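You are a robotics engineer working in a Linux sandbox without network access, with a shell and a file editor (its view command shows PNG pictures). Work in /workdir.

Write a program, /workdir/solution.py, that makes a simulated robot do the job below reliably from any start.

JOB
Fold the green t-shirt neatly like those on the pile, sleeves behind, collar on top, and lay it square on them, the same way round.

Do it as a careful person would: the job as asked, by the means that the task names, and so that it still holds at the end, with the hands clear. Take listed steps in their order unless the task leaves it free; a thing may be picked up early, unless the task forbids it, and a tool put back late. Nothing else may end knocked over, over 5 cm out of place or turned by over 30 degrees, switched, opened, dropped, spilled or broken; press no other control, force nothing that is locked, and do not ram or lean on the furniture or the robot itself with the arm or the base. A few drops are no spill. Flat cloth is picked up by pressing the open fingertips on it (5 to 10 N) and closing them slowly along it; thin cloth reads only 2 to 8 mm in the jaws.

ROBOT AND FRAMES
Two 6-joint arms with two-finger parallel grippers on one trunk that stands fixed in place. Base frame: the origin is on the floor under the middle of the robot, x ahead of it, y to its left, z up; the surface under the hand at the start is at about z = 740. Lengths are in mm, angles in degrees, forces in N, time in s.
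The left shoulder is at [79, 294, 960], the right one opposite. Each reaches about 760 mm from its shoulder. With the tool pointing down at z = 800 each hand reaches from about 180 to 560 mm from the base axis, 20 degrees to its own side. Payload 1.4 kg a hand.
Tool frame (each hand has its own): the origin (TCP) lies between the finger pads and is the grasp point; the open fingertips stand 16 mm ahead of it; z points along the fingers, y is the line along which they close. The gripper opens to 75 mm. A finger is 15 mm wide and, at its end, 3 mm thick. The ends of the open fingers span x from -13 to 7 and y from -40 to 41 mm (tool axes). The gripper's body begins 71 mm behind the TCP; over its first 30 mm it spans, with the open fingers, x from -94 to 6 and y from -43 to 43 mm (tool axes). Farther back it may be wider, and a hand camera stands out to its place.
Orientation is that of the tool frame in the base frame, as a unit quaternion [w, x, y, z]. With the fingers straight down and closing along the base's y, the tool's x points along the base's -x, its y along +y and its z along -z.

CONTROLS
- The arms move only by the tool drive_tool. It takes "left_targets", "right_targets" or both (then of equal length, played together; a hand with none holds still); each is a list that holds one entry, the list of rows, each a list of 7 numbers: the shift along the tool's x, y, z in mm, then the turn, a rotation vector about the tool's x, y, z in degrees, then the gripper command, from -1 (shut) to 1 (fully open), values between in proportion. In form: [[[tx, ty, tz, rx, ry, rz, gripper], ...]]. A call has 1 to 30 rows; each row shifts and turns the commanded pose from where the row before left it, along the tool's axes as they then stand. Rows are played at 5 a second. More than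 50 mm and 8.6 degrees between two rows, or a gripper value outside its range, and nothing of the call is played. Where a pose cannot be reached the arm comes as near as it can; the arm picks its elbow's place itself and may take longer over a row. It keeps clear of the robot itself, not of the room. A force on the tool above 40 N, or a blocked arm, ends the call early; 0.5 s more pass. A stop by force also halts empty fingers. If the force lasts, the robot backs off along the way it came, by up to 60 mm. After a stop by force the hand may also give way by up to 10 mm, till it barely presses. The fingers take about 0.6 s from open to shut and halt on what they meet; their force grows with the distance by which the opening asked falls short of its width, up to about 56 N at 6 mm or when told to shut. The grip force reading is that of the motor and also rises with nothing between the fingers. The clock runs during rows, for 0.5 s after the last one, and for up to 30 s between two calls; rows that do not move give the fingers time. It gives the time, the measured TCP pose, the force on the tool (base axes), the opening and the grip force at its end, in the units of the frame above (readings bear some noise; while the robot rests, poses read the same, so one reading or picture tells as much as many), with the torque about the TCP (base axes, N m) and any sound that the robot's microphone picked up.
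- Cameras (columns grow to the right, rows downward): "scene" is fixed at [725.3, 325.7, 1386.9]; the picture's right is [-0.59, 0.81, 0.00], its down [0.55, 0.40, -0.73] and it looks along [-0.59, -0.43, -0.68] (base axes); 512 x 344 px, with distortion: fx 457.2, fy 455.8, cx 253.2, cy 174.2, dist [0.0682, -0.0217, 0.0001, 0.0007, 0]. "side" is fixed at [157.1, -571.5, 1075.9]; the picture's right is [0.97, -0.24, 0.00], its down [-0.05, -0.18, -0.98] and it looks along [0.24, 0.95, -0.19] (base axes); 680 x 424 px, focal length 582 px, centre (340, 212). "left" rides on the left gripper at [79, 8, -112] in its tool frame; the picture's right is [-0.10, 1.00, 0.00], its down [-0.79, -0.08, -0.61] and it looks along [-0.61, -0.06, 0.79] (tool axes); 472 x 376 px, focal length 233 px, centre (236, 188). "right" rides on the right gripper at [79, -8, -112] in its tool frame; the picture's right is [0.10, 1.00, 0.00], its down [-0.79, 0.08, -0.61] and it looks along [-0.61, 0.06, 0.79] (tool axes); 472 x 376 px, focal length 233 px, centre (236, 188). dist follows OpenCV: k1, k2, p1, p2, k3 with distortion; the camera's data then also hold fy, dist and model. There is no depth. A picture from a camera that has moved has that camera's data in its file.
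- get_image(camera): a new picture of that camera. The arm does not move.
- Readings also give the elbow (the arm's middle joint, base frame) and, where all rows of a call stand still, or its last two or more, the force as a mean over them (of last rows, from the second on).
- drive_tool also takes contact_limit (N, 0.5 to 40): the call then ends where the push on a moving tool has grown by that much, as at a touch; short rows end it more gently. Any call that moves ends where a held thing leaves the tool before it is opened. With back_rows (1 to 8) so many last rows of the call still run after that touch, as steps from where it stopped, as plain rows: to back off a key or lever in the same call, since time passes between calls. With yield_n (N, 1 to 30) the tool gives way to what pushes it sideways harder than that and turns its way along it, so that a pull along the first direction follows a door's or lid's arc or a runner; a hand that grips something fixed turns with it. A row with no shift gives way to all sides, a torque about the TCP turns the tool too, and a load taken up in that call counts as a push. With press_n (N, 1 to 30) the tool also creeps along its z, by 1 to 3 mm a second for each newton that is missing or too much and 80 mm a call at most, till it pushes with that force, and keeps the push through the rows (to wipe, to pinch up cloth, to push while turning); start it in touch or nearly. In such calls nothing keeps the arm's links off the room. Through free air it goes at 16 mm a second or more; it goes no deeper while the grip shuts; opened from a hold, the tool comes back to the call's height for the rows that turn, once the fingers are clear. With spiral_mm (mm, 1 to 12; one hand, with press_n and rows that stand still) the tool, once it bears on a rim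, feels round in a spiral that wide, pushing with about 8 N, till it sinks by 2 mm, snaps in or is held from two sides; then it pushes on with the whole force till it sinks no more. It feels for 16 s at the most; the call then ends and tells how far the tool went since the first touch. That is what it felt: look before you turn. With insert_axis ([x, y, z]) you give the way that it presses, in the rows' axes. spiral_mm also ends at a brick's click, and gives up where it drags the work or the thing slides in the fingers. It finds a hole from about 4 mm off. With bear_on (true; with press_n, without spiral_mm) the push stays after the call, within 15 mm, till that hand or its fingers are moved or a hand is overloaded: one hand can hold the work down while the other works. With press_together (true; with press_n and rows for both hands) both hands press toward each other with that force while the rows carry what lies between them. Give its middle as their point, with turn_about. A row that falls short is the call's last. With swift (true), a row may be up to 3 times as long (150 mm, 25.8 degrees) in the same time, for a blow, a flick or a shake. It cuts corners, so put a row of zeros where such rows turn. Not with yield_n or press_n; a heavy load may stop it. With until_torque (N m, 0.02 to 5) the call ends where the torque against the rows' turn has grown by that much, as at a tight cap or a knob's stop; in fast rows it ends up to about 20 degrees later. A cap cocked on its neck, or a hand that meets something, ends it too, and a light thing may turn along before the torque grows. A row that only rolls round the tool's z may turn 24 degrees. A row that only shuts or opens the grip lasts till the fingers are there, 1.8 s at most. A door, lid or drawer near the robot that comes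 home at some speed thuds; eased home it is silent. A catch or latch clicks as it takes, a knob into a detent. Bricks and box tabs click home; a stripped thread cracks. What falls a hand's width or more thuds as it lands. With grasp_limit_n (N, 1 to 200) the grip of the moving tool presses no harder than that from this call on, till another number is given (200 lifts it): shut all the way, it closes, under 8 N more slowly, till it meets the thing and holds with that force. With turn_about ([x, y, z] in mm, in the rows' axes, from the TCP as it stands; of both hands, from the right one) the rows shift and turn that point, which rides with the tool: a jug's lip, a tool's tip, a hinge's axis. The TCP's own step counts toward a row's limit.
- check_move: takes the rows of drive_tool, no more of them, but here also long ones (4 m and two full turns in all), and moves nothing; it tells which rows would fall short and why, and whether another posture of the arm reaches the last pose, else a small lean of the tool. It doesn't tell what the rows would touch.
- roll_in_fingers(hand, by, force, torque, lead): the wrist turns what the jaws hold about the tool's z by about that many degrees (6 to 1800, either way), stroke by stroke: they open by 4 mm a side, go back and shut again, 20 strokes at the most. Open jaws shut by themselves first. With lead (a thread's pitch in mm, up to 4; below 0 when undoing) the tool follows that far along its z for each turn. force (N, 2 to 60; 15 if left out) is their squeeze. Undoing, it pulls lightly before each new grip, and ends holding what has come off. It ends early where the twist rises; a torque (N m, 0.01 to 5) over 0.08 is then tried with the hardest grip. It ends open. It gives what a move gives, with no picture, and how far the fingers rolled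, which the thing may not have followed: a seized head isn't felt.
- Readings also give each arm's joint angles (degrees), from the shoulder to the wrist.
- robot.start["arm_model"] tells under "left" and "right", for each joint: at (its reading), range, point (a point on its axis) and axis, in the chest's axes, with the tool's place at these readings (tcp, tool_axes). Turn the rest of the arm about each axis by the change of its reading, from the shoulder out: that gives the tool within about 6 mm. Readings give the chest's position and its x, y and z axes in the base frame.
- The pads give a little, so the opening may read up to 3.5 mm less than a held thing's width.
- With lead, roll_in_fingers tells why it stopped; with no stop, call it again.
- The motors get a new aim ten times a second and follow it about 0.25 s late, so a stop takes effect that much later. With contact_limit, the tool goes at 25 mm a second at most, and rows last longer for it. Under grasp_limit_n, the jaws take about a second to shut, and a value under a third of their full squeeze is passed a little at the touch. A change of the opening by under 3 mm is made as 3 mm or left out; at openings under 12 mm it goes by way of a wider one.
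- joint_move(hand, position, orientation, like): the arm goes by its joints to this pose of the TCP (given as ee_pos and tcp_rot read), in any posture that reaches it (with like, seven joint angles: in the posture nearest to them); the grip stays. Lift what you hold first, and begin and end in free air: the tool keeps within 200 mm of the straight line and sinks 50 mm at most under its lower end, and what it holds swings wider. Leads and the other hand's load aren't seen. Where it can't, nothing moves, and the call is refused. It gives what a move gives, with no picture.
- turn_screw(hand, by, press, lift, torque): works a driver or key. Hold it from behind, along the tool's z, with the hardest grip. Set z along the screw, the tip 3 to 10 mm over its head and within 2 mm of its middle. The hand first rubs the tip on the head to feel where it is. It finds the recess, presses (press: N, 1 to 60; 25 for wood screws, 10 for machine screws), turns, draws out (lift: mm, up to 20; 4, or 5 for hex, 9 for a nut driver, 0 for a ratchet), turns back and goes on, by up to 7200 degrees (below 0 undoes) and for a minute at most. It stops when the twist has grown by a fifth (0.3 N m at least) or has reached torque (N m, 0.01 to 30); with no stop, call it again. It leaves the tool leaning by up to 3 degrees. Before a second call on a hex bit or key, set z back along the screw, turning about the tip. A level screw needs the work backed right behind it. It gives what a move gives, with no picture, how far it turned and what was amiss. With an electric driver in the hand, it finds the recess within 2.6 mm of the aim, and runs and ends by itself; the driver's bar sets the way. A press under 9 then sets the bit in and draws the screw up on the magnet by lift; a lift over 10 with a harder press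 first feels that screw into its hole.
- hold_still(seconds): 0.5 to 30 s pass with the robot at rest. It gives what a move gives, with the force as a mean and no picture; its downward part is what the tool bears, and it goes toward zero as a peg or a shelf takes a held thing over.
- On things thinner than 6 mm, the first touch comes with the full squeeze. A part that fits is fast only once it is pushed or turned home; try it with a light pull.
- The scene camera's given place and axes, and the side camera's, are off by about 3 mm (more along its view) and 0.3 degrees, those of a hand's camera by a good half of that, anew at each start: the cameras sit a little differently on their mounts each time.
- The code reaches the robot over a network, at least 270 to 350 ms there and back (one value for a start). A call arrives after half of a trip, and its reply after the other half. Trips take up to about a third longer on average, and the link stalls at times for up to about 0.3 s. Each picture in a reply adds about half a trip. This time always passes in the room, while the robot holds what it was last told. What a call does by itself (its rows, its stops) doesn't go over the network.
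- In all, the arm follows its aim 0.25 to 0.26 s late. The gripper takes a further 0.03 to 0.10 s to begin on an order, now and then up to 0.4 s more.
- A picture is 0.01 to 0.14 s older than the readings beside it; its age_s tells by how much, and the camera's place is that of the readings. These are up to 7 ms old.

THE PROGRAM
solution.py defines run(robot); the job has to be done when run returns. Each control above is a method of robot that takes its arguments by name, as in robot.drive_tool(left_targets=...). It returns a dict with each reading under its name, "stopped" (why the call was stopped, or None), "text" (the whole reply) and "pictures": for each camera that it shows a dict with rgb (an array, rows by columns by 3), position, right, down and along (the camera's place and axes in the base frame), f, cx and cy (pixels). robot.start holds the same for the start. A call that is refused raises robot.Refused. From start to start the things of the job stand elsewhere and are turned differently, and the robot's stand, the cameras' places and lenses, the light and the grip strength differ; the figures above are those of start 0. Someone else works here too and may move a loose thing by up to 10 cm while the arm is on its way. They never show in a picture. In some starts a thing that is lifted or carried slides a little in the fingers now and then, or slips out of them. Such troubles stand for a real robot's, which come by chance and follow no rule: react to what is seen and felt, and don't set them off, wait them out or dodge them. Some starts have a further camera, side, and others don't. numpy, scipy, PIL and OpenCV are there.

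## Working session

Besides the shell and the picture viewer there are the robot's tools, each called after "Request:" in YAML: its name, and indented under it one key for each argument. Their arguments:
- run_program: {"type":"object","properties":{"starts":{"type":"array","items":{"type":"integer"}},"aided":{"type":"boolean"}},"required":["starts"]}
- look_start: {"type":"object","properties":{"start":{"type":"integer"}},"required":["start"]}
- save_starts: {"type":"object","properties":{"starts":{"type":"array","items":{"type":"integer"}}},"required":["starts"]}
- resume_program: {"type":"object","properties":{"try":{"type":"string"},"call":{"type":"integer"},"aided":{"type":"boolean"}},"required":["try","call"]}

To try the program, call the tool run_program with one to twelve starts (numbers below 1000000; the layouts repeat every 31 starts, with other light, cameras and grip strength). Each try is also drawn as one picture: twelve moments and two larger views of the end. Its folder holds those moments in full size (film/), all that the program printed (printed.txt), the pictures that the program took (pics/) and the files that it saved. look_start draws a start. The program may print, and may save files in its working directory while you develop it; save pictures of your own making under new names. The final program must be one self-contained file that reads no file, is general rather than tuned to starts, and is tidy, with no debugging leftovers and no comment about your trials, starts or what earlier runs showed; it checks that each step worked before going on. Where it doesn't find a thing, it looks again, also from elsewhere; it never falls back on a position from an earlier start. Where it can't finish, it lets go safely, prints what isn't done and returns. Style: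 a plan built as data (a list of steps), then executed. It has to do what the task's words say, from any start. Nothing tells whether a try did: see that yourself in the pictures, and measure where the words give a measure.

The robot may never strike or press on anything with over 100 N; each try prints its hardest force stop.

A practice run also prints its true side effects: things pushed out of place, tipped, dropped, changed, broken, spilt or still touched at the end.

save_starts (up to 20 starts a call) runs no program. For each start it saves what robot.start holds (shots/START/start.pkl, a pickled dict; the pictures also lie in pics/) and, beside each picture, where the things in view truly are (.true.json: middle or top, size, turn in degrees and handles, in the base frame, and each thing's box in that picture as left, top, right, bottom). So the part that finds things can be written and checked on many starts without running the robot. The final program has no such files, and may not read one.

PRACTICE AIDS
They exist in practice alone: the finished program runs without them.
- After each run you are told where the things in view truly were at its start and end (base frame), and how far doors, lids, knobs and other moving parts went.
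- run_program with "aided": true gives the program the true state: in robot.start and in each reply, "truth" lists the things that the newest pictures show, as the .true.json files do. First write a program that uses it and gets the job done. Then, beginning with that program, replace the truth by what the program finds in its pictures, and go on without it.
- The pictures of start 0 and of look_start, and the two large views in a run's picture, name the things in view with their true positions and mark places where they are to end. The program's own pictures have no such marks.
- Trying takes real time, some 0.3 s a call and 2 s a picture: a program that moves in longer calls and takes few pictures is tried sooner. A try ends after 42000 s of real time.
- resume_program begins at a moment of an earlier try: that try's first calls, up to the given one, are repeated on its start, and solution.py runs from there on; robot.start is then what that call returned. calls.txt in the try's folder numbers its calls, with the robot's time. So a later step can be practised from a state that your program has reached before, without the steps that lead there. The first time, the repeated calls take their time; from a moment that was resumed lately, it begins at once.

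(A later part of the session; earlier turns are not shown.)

```bash
cd /workdir; ls; wc -l src/*.py; ls runs | tail -20
```

```text
__pycache__
exp
layouts.pkl
old
pics
runs
shapes.pkl
shots
solution.py
src
start0
tools
v
  136 src/a_kin.py
  246 src/c_eyes.py
  189 src/d_arms.py
  146 src/dev.py
  191 src/e_cloth.py
  130 src/f_hands.py
  104 src/g_routes.py
  333 src/h_job.py
   53 src/i_plan.py
 1528 total
034_start446
035_start514
035_start517
035_start518
035_start519
035_start520
035_start521
035_start522
035_start523
035_start524
035_start525
035_start526
036_start541
036_start543
036_start546
036_start547
036_start550
036_start551
036_start553
036_start554
```

```bash
cd /workdir; cat src/h_job.py
```

```text
# ---------------------------------------------------------------- the job

SURVEY = [[0, 0, 80, 80, 90, 0], [0, 20, 60, 84, 75, -90], [0, 0, 80, 84, 120, -90], [0, 20, 110, 45, 115, -80],
          [-10, 35, 80, 50, 90, 20], [0, 15, 90, 70, 90, 30], [-20, 10, 70, 84, 90, 60], [0, 0, 80, 84, 90, 90],
          [0, 0, 80, 84, 70, 90], [20, 10, 70, 84, 74, 110]]
SWEEP = [{"right": [-50, 0, 95, 84, 80, 100]}, {"right": [-55, 25, 55, 84, 85, 35]}] + [
    {"left": [l, 22, 58, 84, 66, 90 + l], "right": [r, 22, 58, 84, 66, 90 + r]}
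    for l, r in ((14, -50), (-8, -30), (-30, -8), (-50, 14))]
ELSEWHERE = [{h: q for h in HANDS} for q in ([-20, 5, 75, 84, 90, 0], [0, 5, 75, 84, 90, 90], [18, 10, 70, 84, 72, 108])]

INSET = 33.                 # the hands hold the cross fold this far inside its ends
# The way of the hands over the pile as they trail the left flap onto it and then fold the shirt over the flap:
# to the left of the pile's middle, above its top, and the share of a skew that keeps the arms apart.
TRAILING = [(-30, 450, 1), (40, 400, .8), (170, 345, .2), (215, 300, 0)]
FOLDING = [(150, 265, 0), (50, 192, 0), (-40, 100, 0), (-105, 38, 0), (-120, 20, 0)]


class Job:
    def __init__(self, robot):
        self.rig = Rig(robot.start)
        self.hands = Hands(robot, self.rig)
        self.views, self.thorough = None, False
        self.pile = self.home = self.staging = self.half = None
        self.pile_z = TABLE_Z + 39

    # ------------------------------------------------------------ looking

    def pictures(self, postures, hands=HANDS):
        views = []
        for goals in postures:
            goals = {h: q for h, q in goals.items() if h in hands}
            self.hands.must(self.hands.posture(goals))
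            views += [self.hands.look(h) for h in goals]
        return views

    def top(self, z=TABLE_Z + 3):
        """The table from above; it is looked at anew if anything may have changed."""
        if self.views is None:
            self.views = self.pictures(SWEEP + (ELSEWHERE if self.thorough else []))
        return TopView(self.views, self.rig.table, z)

    def see_pile(self):
        cloth = self.top(self.pile_z).cloth
        if self.half:
            cloth = cloth & ~footprint(self.half.blob.rim)
        try:
            self.pile = find_pile(cloth, self.pile)
        except Again:
            if not (self.pile and self.pile.still_in(cloth)):
                raise
        return self.pile

    def shirt_in(self, top):
        found = patches(top.cloth & ~footprint(self.pile.outline(16)))
        if not found or found[0].area < 50000:
            raise Again("the shirt is not in sight")
        return found[0]

    def see_shirt(self):
        self.see_pile()
        return self.shirt_in(self.top())

    def read_shirt(self, blob, collar, z):
        """Finds the lettering on a shirt; if no picture shows all of it, a hand goes to look from right above."""
        sign = TopView.place(np.argwhere(self.top(z).print & blob.mask)[:, ::-1])
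        if len(sign) < 60:
            raise Again("the shirt does not lie face up")
        sign = np.median(sign, axis=0)
        readings = [line for line in (read_lettering(v, sign, z) for v in self.views) if line]
        if not readings:
            spot = sign - 52 * compass(collar)
            hand = "left" if spot[1] > 0 else "right"
            out = heading(spot - shoulder(hand)[:2])
            yaw = out + wrap(collar - out, 180)
            self.hands.park(*HANDS)
            self.hands.hover({hand: (spot - 15 * compass(yaw), tool(yaw))}, 1., z + 270)
            self.views.append(self.hands.look(hand))
            readings = [read_lettering(self.views[-1], sign, z)]
        if not readings[0]:
            raise Again("the shirt's lettering was not made out")
        return Shirt(blob, readings)

    def approach(self, grasps, opening, z=TABLE_Z + 3, height=20.):
        """Hovers over the places of a grasp and checks there that the cloth still lies as it was seen."""
        before, self.views = self.top(z), None
        idle = [h for h in HANDS if h not in grasps]
        if idle:
            self.hands.park(*idle)
        self.hands.hover(grasps, opening, z + 102)
        hand, (xy, _) = next(iter(grasps.items()))
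        view = self.hands.look(hand)
        now = TopView([view], self.rig.table, z)
        changed = before.cloth & ~now.cloth | now.cloth & ~before.covers(view.pose[0] - z * UP, height)
        changed &= now.seen & before.seen & footprint(Frame(xy, 0).box(340, 340))
        if z < TABLE_Z + 10:
            changed &= ~footprint(self.pile.outline(70))
        elif self.half:
            changed &= self.half.blob.field > 70
        if cv2.erode(np.uint8(changed), disc(6)).sum() > 60:
            raise Again("the cloth has been moved")

    # ------------------------------------------------------------ steps

    def calibrate(self):
        views = self.pictures([{h: q for h in HANDS} for q in SURVEY] + (ELSEWHERE if self.thorough else []))
        self.views = self.pictures(SWEEP)
        if self.rig.fit(views + self.views + [self.hands.look("scene")]) < .55:
            raise Again("the table's edges were not made out")

    def make_room(self):
        """Slides the pile aside if it stands where the heap has to be drawn to."""
        heap = Heap(self.see_shirt())
        if reach("right", plan_drag(heap, self.pile, self.rig.table[0])[1]) > PINCH_REACH + 5:
            room = self.pile.outline()[:, 1].min() - self.rig.table[2]
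            self.slide(self.pile, Frame(self.pile.at(0, -min(room - 20, 130)), self.pile.heading))

    def draw_heap_near(self):
        for _ in range(2):
            heap = Heap(self.see_shirt())
            shift, _ = plan_drag(heap, self.pile, self.rig.table[0])
            if reach("right", heap.shoulder) < PINCH_REACH or np.linalg.norm(shift) < 25:
                break
            xy = heap.tip + 20 * compass(heap.axis)
            grasp = {"right": (xy, pinch_axes("right", xy, heap.axis - 76))}
            self.approach(grasp, .8, height=60.)
            self.hands.pinch(grasp)
            self.hands.haul({"right": [(*xy, 774), (*(xy + shift + 12 * unit(shift)), 774)]})
            self.hands.release("right")
        if reach("right", Heap(self.see_shirt()).shoulder) > FULL_REACH:
            raise Again("the heap's shoulder is out of reach")

    def spread(self):
        """Hangs the shirt by one side, from shoulder and hem, and lays it out face up."""
        hands, heap = self.hands, Heap(self.see_shirt())
        xy = Frame(heap.shoulder, heap.shoulder_out).at(-16, -12)
        grasp = {"right": (xy, pinch_axes("right", xy, heap.shoulder_out))}
        twist = {"right": wrap(yaw_of(grasp["right"][1]) - heap.shoulder_out, 180)}
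        self.approach(grasp, .6, height=60.)
        hands.pinch(grasp)

        def hem_grasp(corner):
            inside = corner - 22 * compass(heap.hem_out)
            return {"left": (inside, pinch_axes("left", inside, heap.hem_out - 180))}

        grasp = hem_grasp(heap.hem)
        aside = plan_aside(hands.aim("right"), heap, grasp["left"])
        hands.haul({"right": [(*xy, 816), aside]})
        hands.hover(grasp, .3)
        close_up = patches(TopView([hands.look("left")], self.rig.table).cloth)
        if close_up and abs(close_up[0].outside(heap.hem[None])[0]) < 25:
            grasp = hem_grasp(close_up[0].extreme(heap.hem_out, heap.hem, 35))
        twist["left"] = wrap(yaw_of(grasp["left"][1]) - heap.hem_out, 180)
        hands.pinch(grasp)

        y = max(self.pile.outline()[:, 1].max() + 375, min(90, self.rig.table[3] - 350))
        hands.haul({"right": [(aside[0], aside[1] - 40, 965), (420, y - 245, 1036, twist["right"])],
                    "left": [(*grasp["left"][0], 835), (420, y + 245, 1036, twist["left"])]})
        span = hands.stretch((420, y, 1036), 570, 720, twist) + 5
        hands.haul_pair([(392, y, 1284), (287, y, 1272)], span, twist)
        hands.haul_pair([(280, y, 1188), (385, y, 1066), (588, y, 867), (701, y, 773)], span, twist)
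        hands.release(*HANDS)

    def see_body(self):
        body = self.read_shirt(self.see_shirt(), -90, TABLE_Z + 5)
        if (abs(wrap(body.heading + 90)) > 30 or body.room(0, 0, 180) < HEM - 70
                or min(body.room(CREASE, 0, deg) for deg in (90, -90)) < SIDE):
            raise Again("the shirt does not lie spread out")
        return body

    def straighten(self):
        """Draws the spread shirt nearer by its near side; that pulls it square and rolls its far side out."""
        hands, body = self.hands, self.see_body()
        corner = body.blob.extreme(body.heading - 135, body.at(-HEM, -SEAM), 150)
        places = {"left": corner + spin(body.heading) @ [45, 36], "right": body.at(150, 30 - SEAM)}
        grasps = {h: (xy, pinch_axes(h, xy, -90 * SIGN[h], 360)) for h, xy in places.items()}
        self.approach(grasps, .3)
        hands.pinch(grasps)
        x = max(NEAREST_X + 4, self.rig.table[0] + 25)
        hands.haul({h: [(*xy, TABLE_Z + 16), (x - 4, xy[1] + SIGN[h] * 12, TABLE_Z + 16)] for h, xy in places.items()})
        hands.release(*HANDS, opening=0.)

    def fold_across(self):
        """Lifts the shirt by its middle, so that the hem falls behind, and lays it down with the collar away."""
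        hands, body = self.hands, self.see_body()
        self.staging = plan_staging(self.home or self.pile, self.rig.table[0])
        fold = halved_at(self.staging, self.rig.table[0])
        near = body.at(CREASE, INSET - min(body.room(CREASE, 0, -90), SEAM))
        wanted = min(body.room(CREASE, 0, 90), SEAM) - INSET
        far = next(xy for xy in (body.at(CREASE, wanted - less) for less in range(0, 400, 5))
                   if reach("left", xy) < PINCH_REACH + 20)
        grasps = {h: (xy, pinch_axes(h, xy, body.heading + 90, 360)) for h, xy in (("right", near), ("left", far))}
        twist = {h: yaw_of(R) - body.heading for h, (_, R) in grasps.items()}
        self.approach({"right": grasps["right"]}, .6)
        hands.pinch({"right": grasps["right"]}, 2.4)
        hands.join("left", grasps["left"], .6, least=2.4)

        middle, span = (near + far) / 2, np.linalg.norm(far - near)
        raised = (445, middle[1], 890, body.heading + 22)
        hands.haul_pair([(*middle, 785, body.heading + 3), raised], span + 10, twist)
        span = hands.stretch(raised, span + 30, span + 120, twist)

        def over_fold(ahead, z):
            return (*fold.at(ahead, span / 2 + INSET - SEAM - 15), z, fold.heading)

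        hands.haul_pair([(455, 140, 1050, -55), (490, 170, 1130, -38), (560, 200, 1160, -22), over_fold(375, 1160)],
                        span, twist)
        hands.haul_pair([over_fold(340, 1078), over_fold(60, 792), over_fold(20, 762)], span, twist)
        hands.release(*HANDS, opening=0.)

    def see_half(self):
        half = self.read_shirt(self.see_shirt(), self.staging.heading, TABLE_Z + 9)
        if abs(wrap(half.heading)) > 50 or max(abs(half.room(0, left, 180) + CREASE) for left in (-SIDE, 0)) > 45:
            raise Again("the shirt does not lie folded in half")
        self.half = half

    def fetch_pile(self):
        """Slides the pile, under the open fingertips, to where both hands reach over it."""
        for _ in range(3):
            pile = self.see_pile()
            if np.linalg.norm(pile.origin - self.staging.origin) < 45:
                return
            self.slide(pile, self.staging)
        raise Trouble("the pile does not follow the hand")

    def slide(self, pile, goal):
        hands = self.hands
        # The soft arm trails its aim, in place and in turn.
        beyond = goal.origin + 22 * unit(goal.origin - pile.origin) - [12, 0]
        way = np.linspace([*pile.origin, pile.heading], [*beyond, goal.heading + .35 * (goal.heading - pile.heading)], 7)
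        for lean in range(0, 50, 5):
            axes = [tool(deg, lean) for deg in way[:, 2]]
            if min(slack("right", *tips_at(w[:2], self.pile_z + dz, R)[:2])
                   for w, R in zip(way, axes) for dz in (-28, 40)) > 3:
                break
        self.approach({"right": (pile.origin, axes[0])}, 1., self.pile_z)
        self.home = self.home or pile
        for z in np.arange(self.pile_z - 2, TABLE_Z - 20, -12):
            hands.must(hands.move({"right": [tips_at(pile.origin, dz, axes[0]) for dz in (z + 12, z)]}, 25.))
            if hands.tips("right")[2] - z > 18:
                break
        self.pile_z, self.pile = hands.tips("right")[2], pile.placed(goal)
        hands.must(hands.move({"right": [tips_at(w[:2], self.pile_z - 26, R) for w, R in zip(way, axes)]}, 22.))
        here, R = hands.tips("right")[:2], hands.at("right")[1]
        hands.must(hands.move({"right": [tips_at(here, self.pile_z + dz, R) for dz in (-10, 8, 70)]}))

    def fold_sides(self):
        """Lifts the halved shirt by its right fold line, so that flap and sleeve fall behind,
        lays its left flap on the pile and folds the rest over it."""
        self.see_half()
        hands, pile, half = self.hands, self.pile, self.half
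        below = half.room(0, -SIDE, 180)
        over_hem = np.clip(HEM - 2 * below - 34, SHOULDER - 22, half.room(0, -SIDE, 0) - 25)
        places = {"left": half.at(16 - below, -SIDE), "right": half.at(over_hem, -SIDE)}
        grasps = {h: (xy, pinch_axes(h, xy, half.heading, 360)) for h, xy in places.items()}
        twist = {h: yaw_of(R) - half.heading - 90 for h, (_, R) in grasps.items()}
        self.approach({"left": grasps["left"]}, .6)
        hands.pinch({"left": grasps["left"]}, 2.4)
        hands.join("right", grasps["right"], 1., least=4.5, onward=-8 * compass(half.heading))
        self.half = None

        middle, span = (places["left"] + places["right"]) / 2, np.linalg.norm(places["left"] - places["right"])
        raised = (410, middle[1] + 20, 935, half.heading + 85)
        hands.haul_pair([(*middle, 805, half.heading + 90), raised], span + 5, twist)
        span = hands.stretch(raised, span + 25, span + 110, twist) - 4
        back = 16 - (below + PEAK) / 2

        def over_pile(left, height, skew):
            line = pile.heading - skew * max(pile.heading + 24, 8)
            return (*(pile.at(back, left) + span / 2 * compass(line)), self.pile_z + height, line + 90)

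        hands.haul_pair([(405, middle[1], 1195, half.heading + 85), over_pile(130, 500, .8), over_pile(-30, 495, 1)],
                        span, twist)
        for stretch in (TRAILING, FOLDING):
            hands.haul_pair([over_pile(*way) for way in stretch], span, twist)
        hands.release(*HANDS)

    def see_stack(self):
        pile, top = self.pile, self.top(self.pile_z + 12)
        stack = next(blob for blob in patches(top.cloth) if blob.outside(pile.origin[None])[0] < 0)
        self.see_pile()
        shirt = self.read_shirt(stack, pile.heading, self.pile_z + 25)
        if (np.percentile(outside_box(stack.rim, pile, pile.length, pile.width), 97) > 32
                or abs(wrap(shirt.heading - pile.heading)) > 12 or abs(pile.local(shirt.origin)[1]) > 30):
            raise Again("the shirt does not lie square on the pile")

    def return_pile(self):
        """Pushes the pile back to its place with the open fingers, in stages with a look after each."""
        hands = self.hands
        for _ in range(5 if self.home else 0):
            pile = self.see_pile()
            way = plan_push(pile, self.home)[0]
            far = np.linalg.norm(way[-1].origin - pile.origin)
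            if far < 14:
                break
            hand, stations = plan_fingers(way[:9] if far > 230 else way, pile.width)
            if len(stations) < 2:
                break

            def beside(k, out, z):
                xy, R = stations[k]
                return tips_at(xy + out * compass(way[k].heading + 90), z, R, 1.)

            last, self.views = len(stations) - 1, None
            hands.park(OTHER[hand])
            hands.hover({hand: (stations[0][0] + 35 * compass(pile.heading + 90), stations[0][1])}, 1., self.pile_z + 95)
            hands.must(hands.move({hand: [beside(0, 32, PUSH_Z + dz) for dz in (47, 22, 9, 0)]}))
            self.pile = pile.placed(way[last])
            hands.must(hands.move({hand: [beside(k, 0, PUSH_Z) for k in range(last + 1)]}, 30.))
            hands.must(hands.move({hand: [beside(last, 30, PUSH_Z + 7)]}))
            hands.must(hands.carry({hand: [(*hands.tips(hand)[:2], self.pile_z + 95)]}))

    def see_home(self):
        if self.home:
            pile = self.see_pile()
            if np.linalg.norm(pile.origin - self.home.origin) > 45 or abs(wrap(pile.heading - self.home.heading)) > 27:
                raise Again("the pile stands off its place")

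    def let_go(self):
        """Lowers whatever is still held onto the middle of the table, and takes both hands away."""
        hands = self.hands
        holding = [h for h in HANDS if hands.holds(h)]
        if holding:
            middle = np.mean([hands.tips(h) for h in holding], axis=0)
            shift = np.array([np.clip(middle[0], 400, 520), np.clip(middle[1], 0, 200), middle[2]]) - middle
            if middle[2] > self.pile_z + 50:
                hands.carry({h: [hands.tips(h) + shift, (*(hands.tips(h) + shift)[:2], 775)] for h in holding})
            hands.release(*holding)
        low = [h for h in HANDS if hands.at(h)[0][2] < self.pile_z + 50]
        if low:
            hands.carry({h: [hands.tips(h) + 25 * UP, hands.tips(h) + 110 * UP] for h in low}, grip=1.)
        hands.park(*HANDS)
```

```bash
cd /workdir; cat src/d_arms.py src/f_hands.py
```

```text
# ---------------------------------------------------------------- moving

# Outer points of the gripper's body and camera (tool axes), and the leans that a carrying hand may take.
BODY = np.array([(100, 0, -112), (85, 0, -90), (-94, 50, -71), (-94, -50, -71), (6, 50, -71), (6, -50, -71),
                 (-44, 70, -110), (-44, -70, -110), (-90, 0, -200), (0, 0, -240)], float)
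LEANS = np.array([(a, b, 0) for a in np.arange(-96, 97, 8.) for b in np.arange(-96, 97, 8.) if np.hypot(a, b) < 97])
LEANING = Rot.from_rotvec(LEANS, degrees=True).as_matrix()
GIVES = np.array([0, 12, -12, 25, -25, 45, -45, 80, -80])       # by which its yaw may give way
ARMS_APART = 156.           # the least distance between the two arms' middle lines


def slack(hand, p, R):
    """How comfortably the arm takes this pose, clear of table and stand; below zero it cannot."""
    q, spare = ik(hand, p, R)
    wrist = np.asarray(p, float) - R @ WRIST_TO_TCP - shoulder(hand)
    body = np.asarray(p, float)[..., None, :] + BODY @ np.swapaxes(R, -1, -2)
    over_stand = np.maximum(body[..., 0] - STAND[0], body[..., 2] - STAND[1] - 55)
    room = np.minimum(body[..., 2] - TABLE_Z, over_stand).min(-1) - 10
    return np.min([spare / 2, (q - LOW).min(-1), (HIGH - q).min(-1), 110 - np.abs(q[..., 0]), room / 2,
                   np.hypot(wrist[..., 0], wrist[..., 1]) / 4 - 20], axis=0)


def crowding(distance):
    """The cost of the arms coming this near to each other."""
    return 2 * excess(ARMS_APART + 6 - distance) + .8 * excess(ARMS_APART + 26 - distance)


def steer(hand, R, points, yaws, others=None, slant=0., arms=None):
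    """Tool axes along a path of the fingertips, as upright and as steady as reach allows. Where the other hand carries too,
    the cloth's line between them keeps the direction in the fingers that it had when pinched at this slant.
    arms: the other arm's skeleton at each point, to keep clear of."""
    last, cost, trail = R[None], np.zeros(1), []
    for k, (p, yaw) in enumerate(zip(points, yaws)):
        tools = np.concatenate([LEANING @ tool(yaw + give) for give in GIVES])
        own = (np.add.outer(.8 * np.abs(GIVES), np.linalg.norm(LEANS, axis=1) / 3).ravel()
               + 4 * excess(6 - slack(hand, p - TIP * tools[..., 2], tools)) ** 2)
        if others is not None:
            line, span = unit(others[k] - p), np.linalg.norm(others[k] - p)
            askew = np.degrees(np.arccos(np.clip(tools @ (line @ tool(yaw, slant)) @ line, -1, 1)))
            own += askew * 150 / span + 3 * excess(tools @ [-44, 0, -80 - TIP] @ line - (span - ARMS_APART) / 2)
        best = np.argsort(own)[:700]
        tools, own = tools[best], own[best]
        if arms is not None:
            own = own + crowding(clearance(hand, p - TIP * tools[..., 2], tools, arms[k]))
        swing = np.degrees(np.arccos(np.clip((tools.reshape(-1, 9) @ last.reshape(-1, 9).T - 1) / 2, -1, 1)))
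        total = cost + swing ** 2 / 8
        trail.append((tools, total.argmin(1)))
        last, cost = tools, total.min(1) + own
    k, axes = int(cost.argmin()), []
    for tools, before in trail[::-1]:
        axes.append(tools[k])
        k = before[k]
    return axes[::-1]


def yaw_of(R):
    """The tool's turn about the vertical, its lean taken out."""
    upright = turn(np.cross(R[:, 2], -UP), np.degrees(np.arccos(np.clip(-R[2, 2], -1, 1)))) @ R
    return heading(-upright[:, 0])


def blend(a, b, share):
    """The pose part of the way from a to b."""
    r = rotvec(a[1].T @ b[1])
    return a[0] + share * (b[0] - a[0]), a[1] @ turn(r, share * np.linalg.norm(r))


class Arms:
    """Drives both arms in true base coordinates, through the rig's calibration."""

    def __init__(self, robot, rig):
        self.robot, self.rig, self.reply = robot, rig, robot.start
        self.sent = {h: self.read(h) for h in HANDS}
        self.grip = {h: 1. for h in HANDS}
        self.slant = {h: 0. for h in HANDS}

    def read(self, hand):
        return np.array(self.reply[hand + "_ee_pos"], float), quat(self.reply[hand + "_tcp_rot"])

    def true(self, hand, pose):
        return fk(hand, self.rig.true_joints(hand, ik(hand, *pose)[0]))

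    def at(self, hand):
        return self.true(hand, self.read(hand))

    def aim(self, hand):
        return self.true(hand, self.sent[hand])

    def gap(self, hand):
        return float(self.reply[hand + "_finger_gap"])

    def force(self, hand):
        return np.array(self.reply[hand + "_ft_force"], float)

    def command(self, hand, p, R):
        q = self.rig.read_joints(hand, ik(hand, p, R)[0])
        return fk(hand, np.clip(q, LOW + [1, 1, 16, 1, 1, 1], HIGH - 1))

    def play(self, paths, **options):
        """paths: for each hand a list of (commanded place, axes, grip), one a row. False if it ended early."""
        count = max(len(path) for path in paths.values())
        for first in range(0, count, 30):
            rows = {}
            for h, path in paths.items():
                rows[h + "_targets"] = [[]]
                for p, R, g in (path + [path[-1]] * (count - len(path)))[first:first + 30]:
                    p0, R0 = self.sent[h]
                    rows[h + "_targets"][0].append([float(v) for v in (*R0.T @ (p - p0), *rotvec(R0.T @ R), g)])
                    self.sent[h], self.grip[h] = (p, R), g
            self.reply = self.robot.drive_tool(**rows, **options)
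            if self.reply["stopped"] or "out of reach" in self.reply["text"]:
                self.sent.update({h: self.read(h) for h in paths})
                return False
        return True

    @staticmethod
    def cut(starts, between, step, angle):
        """Cuts a move into as few rows as keep every hand within a row's limits."""
        def size(a, b):
            return max(max(np.linalg.norm(b[h][0] - a[h][0]) / step,
                           np.linalg.norm(rotvec(a[h][1].T @ b[h][1])) / angle) for h in starts)

        shares = np.linspace(0, 1, 9)
        fine = [starts] + [{h: between(h, t) for h in starts} for t in shares[1:]]
        length = np.cumsum([0] + [size(a, b) + 1e-6 for a, b in zip(fine, fine[1:])])
        rows, last = [], starts
        for t in np.interp(np.linspace(0, length[-1], int(1.02 * length[-1]) + 2)[1:], length, shares):
            row = {h: between(h, t) for h in starts}
            parts = int(size(last, row) / 1.03) + 1
            rows += [{h: (*blend(last[h], row[h], (i + 1) / parts), row[h][2]) for h in starts} for i in range(parts)]
            last = row
        return {h: [row[h] for row in rows] for h in starts}

    def route(self, ways, step):
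        """ways: for each hand equally many waypoints (true place, axes, grip or None)."""
        paths = {h: [] for h in ways}
        last = {h: (*self.aim(h), self.grip[h]) for h in ways}
        for k in range(len(next(iter(ways.values())))):
            goal = {h: (np.asarray(w[k][0], float), w[k][1], last[h][2] if w[k][2] is None else w[k][2])
                    for h, w in ways.items()}

            def between(h, t):
                return (*self.command(h, *blend(last[h], goal[h], t)), goal[h][2])

            starts = {h: paths[h][-1] if paths[h] else self.sent[h] for h in ways}
            for h, rows in self.cut(starts, between, step, 8.2).items():
                paths[h] += rows
            last = goal
        return paths

    def move(self, ways, step=45.):
        return self.play(self.route(ways, step))

    def carry(self, tracks, step=45., grip=None, avoid=None):
        """tracks: for each hand equally many places (x, y, z) of the fingertips, each with a new yaw as a fourth
        number if it turns. A hand that goes alone keeps clear of the other arm, as it stands or as given."""
        marks = {}
        for h, track in tracks.items():
            p, R = self.aim(h)
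            out = heading(p - shoulder(h))
            marks[h] = [np.r_[p + TIP * R[:, 2], out + wrap(yaw_of(R) - out)]]
            for w in track:
                marks[h].append(np.r_[w, marks[h][-1][3]][:4])
        legs = np.max([np.linalg.norm(np.diff(m, axis=0) * [1, 1, 1, step / 8], axis=1) for m in marks.values()], 0)
        counts = np.ceil(legs / (2 * step) + 1e-6).astype(int)
        fine = {h: np.vstack([np.linspace(a, b, n + 1)[1:] for a, b, n in zip(m, m[1:], counts)])
                for h, m in marks.items()}
        ways = {}
        for h in list(fine) if len(fine) == 1 else ["left", "right", "left"]:
            f, o = fine[h], OTHER[h]
            if o in fine:
                others, arms = fine[o][:, :3], [skeleton(o, p, R) for p, R, _ in ways[o]] if o in ways else None
            else:
                others, arms = None, [skeleton(o, *self.aim(o)) if avoid is None else avoid] * len(f)
            axes = steer(h, self.aim(h)[1], f[:, :3], f[:, 3], others, self.slant[h], arms)
            ways[h] = [(w[:3] - TIP * R[:, 2], R, grip) for w, R in zip(f, axes)]
        return self.move(ways, step * 1.05)

    def posture(self, goals, grip=1.):
        """Goes by the joints to the given readings."""
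        now = {h: ik(h, *self.sent[h])[0] for h in goals}
        rows = self.cut({h: self.sent[h] for h in goals},
                        lambda h, t: (*fk(h, now[h] + t * (np.array(goals[h]) - now[h])), grip), 80., 18.)
        return self.play(rows, swift=True)

    def look(self, camera):
        return self.rig.view(camera, self.robot.get_image(camera=camera)["pictures"][camera])


# ---------------------------------------------------------------- handling cloth

PARKED = [-25, 5, 75, 84, 90, 60]
FULL_REACH = 668.           # from a shoulder, for a hand that may lean as it likes
NEAREST_X = 240.            # a hand keeps this far ahead of the trunk
HELD_GAP = 1.2              # the jaws read more than this on cloth
FINGERTIPS = np.array([(x, y, 0.) for x in (-13, 7) for y in (-30, 30)])


def tips_at(xy, z, R, grip=None):
    """The waypoint that puts the fingertips at a place."""
    return np.array([*xy, z]) - TIP * R[:, 2], R, grip


def pinch_axes(hand, xy, yaw, period=180., other=None):
    """Axes that close along the table, as near to yaw and as upright as reach and the other arm allow."""
    out = heading(xy - shoulder(hand)[:2])
    first = out - 110 + (yaw - out + 110) % 5
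    y, lean = (a.ravel() for a in np.meshgrid(first + np.arange(0, 220, 5.), np.arange(-30, 51, 5.)))
    R = np.array([tool(*c) for c in zip(y, lean)])
    ease = np.min([slack(hand, np.array([*xy, TABLE_Z + dz]) - TIP * R[:, :, 2], R) for dz in (-3, 45)], 0)
    cost = np.abs(wrap(y - yaw, period)) + .7 * np.abs(lean) + .15 * np.abs(y - out) + 8 * np.clip(4 - ease, 0, None)
    if other is not None:
        cost += crowding(clearance(hand, np.array([*xy, TABLE_Z]) - TIP * R[:, :, 2], R, other))
    if ease.max() < 0:
        raise Trouble("the cloth is out of the %s hand's reach" % hand)
    return R[np.where(ease < 0, np.inf, cost).argmin()]


def room_for(hand, xy, R):
    """The space that an arm takes as it comes down on a place and presses on it."""
    back = unit(shoulder(hand)[:2] - xy) - compass(yaw_of(R))
    return np.vstack([skeleton(hand, *tips_at(xy + short * back, TABLE_Z + dz, R)[:2])
                      for short, dz in ((10, -20), (0, 55), (0, 110))])


class Hands(Arms):
    """Pinching, carrying and laying down."""

    def holds(self, hand):
        return self.grip[hand] < -.9 and HELD_GAP < self.gap(hand) < 20

    def tips(self, hand):
        p, R = self.at(hand)
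        return p + TIP * R[:, 2]

    def must(self, done):
        if not done and self.reply["stopped"]:
            raise Trouble("a move was stopped: %s" % self.reply["stopped"])

    def park(self, *hands):
        self.must(self.posture({h: PARKED for h in hands}))

    def hover(self, grasps, opening, z=TABLE_Z + 105):
        """grasps: for each hand the place and the axes that it is to come down with."""
        goals = {}
        for h, (xy, R) in grasps.items():
            p, out = tips_at(xy, z, R)[0], heading(xy - shoulder(h)[:2])
            if slack(h, p, R) < 3:
                R = steer(h, R, [np.r_[xy, z]], [out + wrap(yaw_of(R) - out)])[0]
            goals[h] = ik(h, *self.command(h, *tips_at(xy, z, R)[:2]))[0]
        self.must(self.posture(goals, opening))

    def pinch(self, grasps, least=HELD_GAP, onward=(0., 0.)):
        """Presses the open fingertips on the cloth and closes them along it.
        If the jaws then read less than least, they try again, a step onward."""
        opening = {h: self.grip[h] for h in grasps}
        touch = {h: TABLE_Z + 3 - min(FINGERTIPS @ R[2]) for h, (_, R) in grasps.items()}
        self.slant.update({h: -np.degrees(np.arcsin(R[2, 0])) for h, (_, R) in grasps.items()})
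        self.must(self.move({h: [tips_at(xy, touch[h] + dz, R) for dz in (40, 9)] for h, (xy, R) in grasps.items()}))
        grasps = {h: (xy + .8 * np.clip(xy - self.tips(h)[:2], -10, 10), R) for h, (xy, R) in grasps.items()}
        for attempt in range(3):
            ways = {}
            for h, (xy, R) in grasps.items():
                # The farther an arm is stretched, the softer it is, and the deeper it has to aim.
                z = touch[h] - np.clip((reach(h, xy) / 100) ** 2, 5, 15) * (1 + attempt / 4)
                ways[h] = [tips_at(xy, step, R) for step in np.linspace(touch[h] + 9, z, 4)[1:]]
                for k, share in enumerate(np.minimum(np.arange(1, 9) / 7, 1)):
                    grip = opening[h] - share * (1 + opening[h])
                    ways[h].append(tips_at(xy, z, R @ turn(UP, .25 * (-1) ** k), grip))
            self.move(ways)
            enough = least if attempt < 2 else HELD_GAP
            grasps = {h: g for h, g in grasps.items() if not (self.holds(h) and self.gap(h) > enough)}
            if not grasps:
                return
            self.must(self.move({h: [tips_at(xy, touch[h] + dz, R, opening[h]) for dz in (-3, 0, 3, 9)]
                                 for h, (xy, R) in grasps.items()}))
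            grasps = {h: (xy + onward, R) for h, (xy, R) in grasps.items()}
        raise Again("the fingers did not get hold of the cloth")

    def haul(self, tracks, avoid=None):
        """Carries cloth along the tracks and checks that it is still held."""
        done = self.carry(tracks, avoid=avoid)
        if not all(self.holds(h) for h in tracks):
            raise Trouble("the cloth slipped out of the fingers")
        self.must(done)

    def join(self, hand, grasp, opening, **options):
        """The other hand holds the cloth already; it leans out of the way, and this one pinches too."""
        held = OTHER[hand]
        self.haul({held: [(*self.tips(held)[:2], TABLE_Z + dz, yaw_of(self.aim(held)[1])) for dz in (10, 13, 16)]},
                  room_for(hand, *grasp))
        self.hover({hand: grasp}, opening)
        self.pinch({hand: grasp}, **options)

    def haul_pair(self, way, span, twist):
        """way: for the middle between the hands x, y, z and, unless zero, the heading;
        twist: each hand's yaw against the heading."""
        way = [(*w, 0)[:4] for w in way]
        self.haul({h: [(*Frame((x, y), deg).at(0, SIGN[h] * span / 2), z, deg + twist[h]) for x, y, z, deg in way]
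                   for h in HANDS})

    def span(self):
        return float(np.linalg.norm(self.tips("left") - self.tips("right")))

    def stretch(self, middle, span, longest, twist):
        """Draws the hands apart until the cloth between them is taut; returns its length."""
        for span in np.arange(span, longest, 22.):
            if span - self.span() < 0:
                continue
            self.haul_pair([middle], span, twist)
            if span - self.span() > 24:
                return self.span()
        raise Trouble("the hands do not hold the two ends of one edge")

    def release(self, *hands, opening=-.2):
        self.must(self.move({h: [(self.aim(h)[0] + UP * dz, self.aim(h)[1], opening) for dz in (1.5, 3, 6, 70)]
                             for h in hands}))
```

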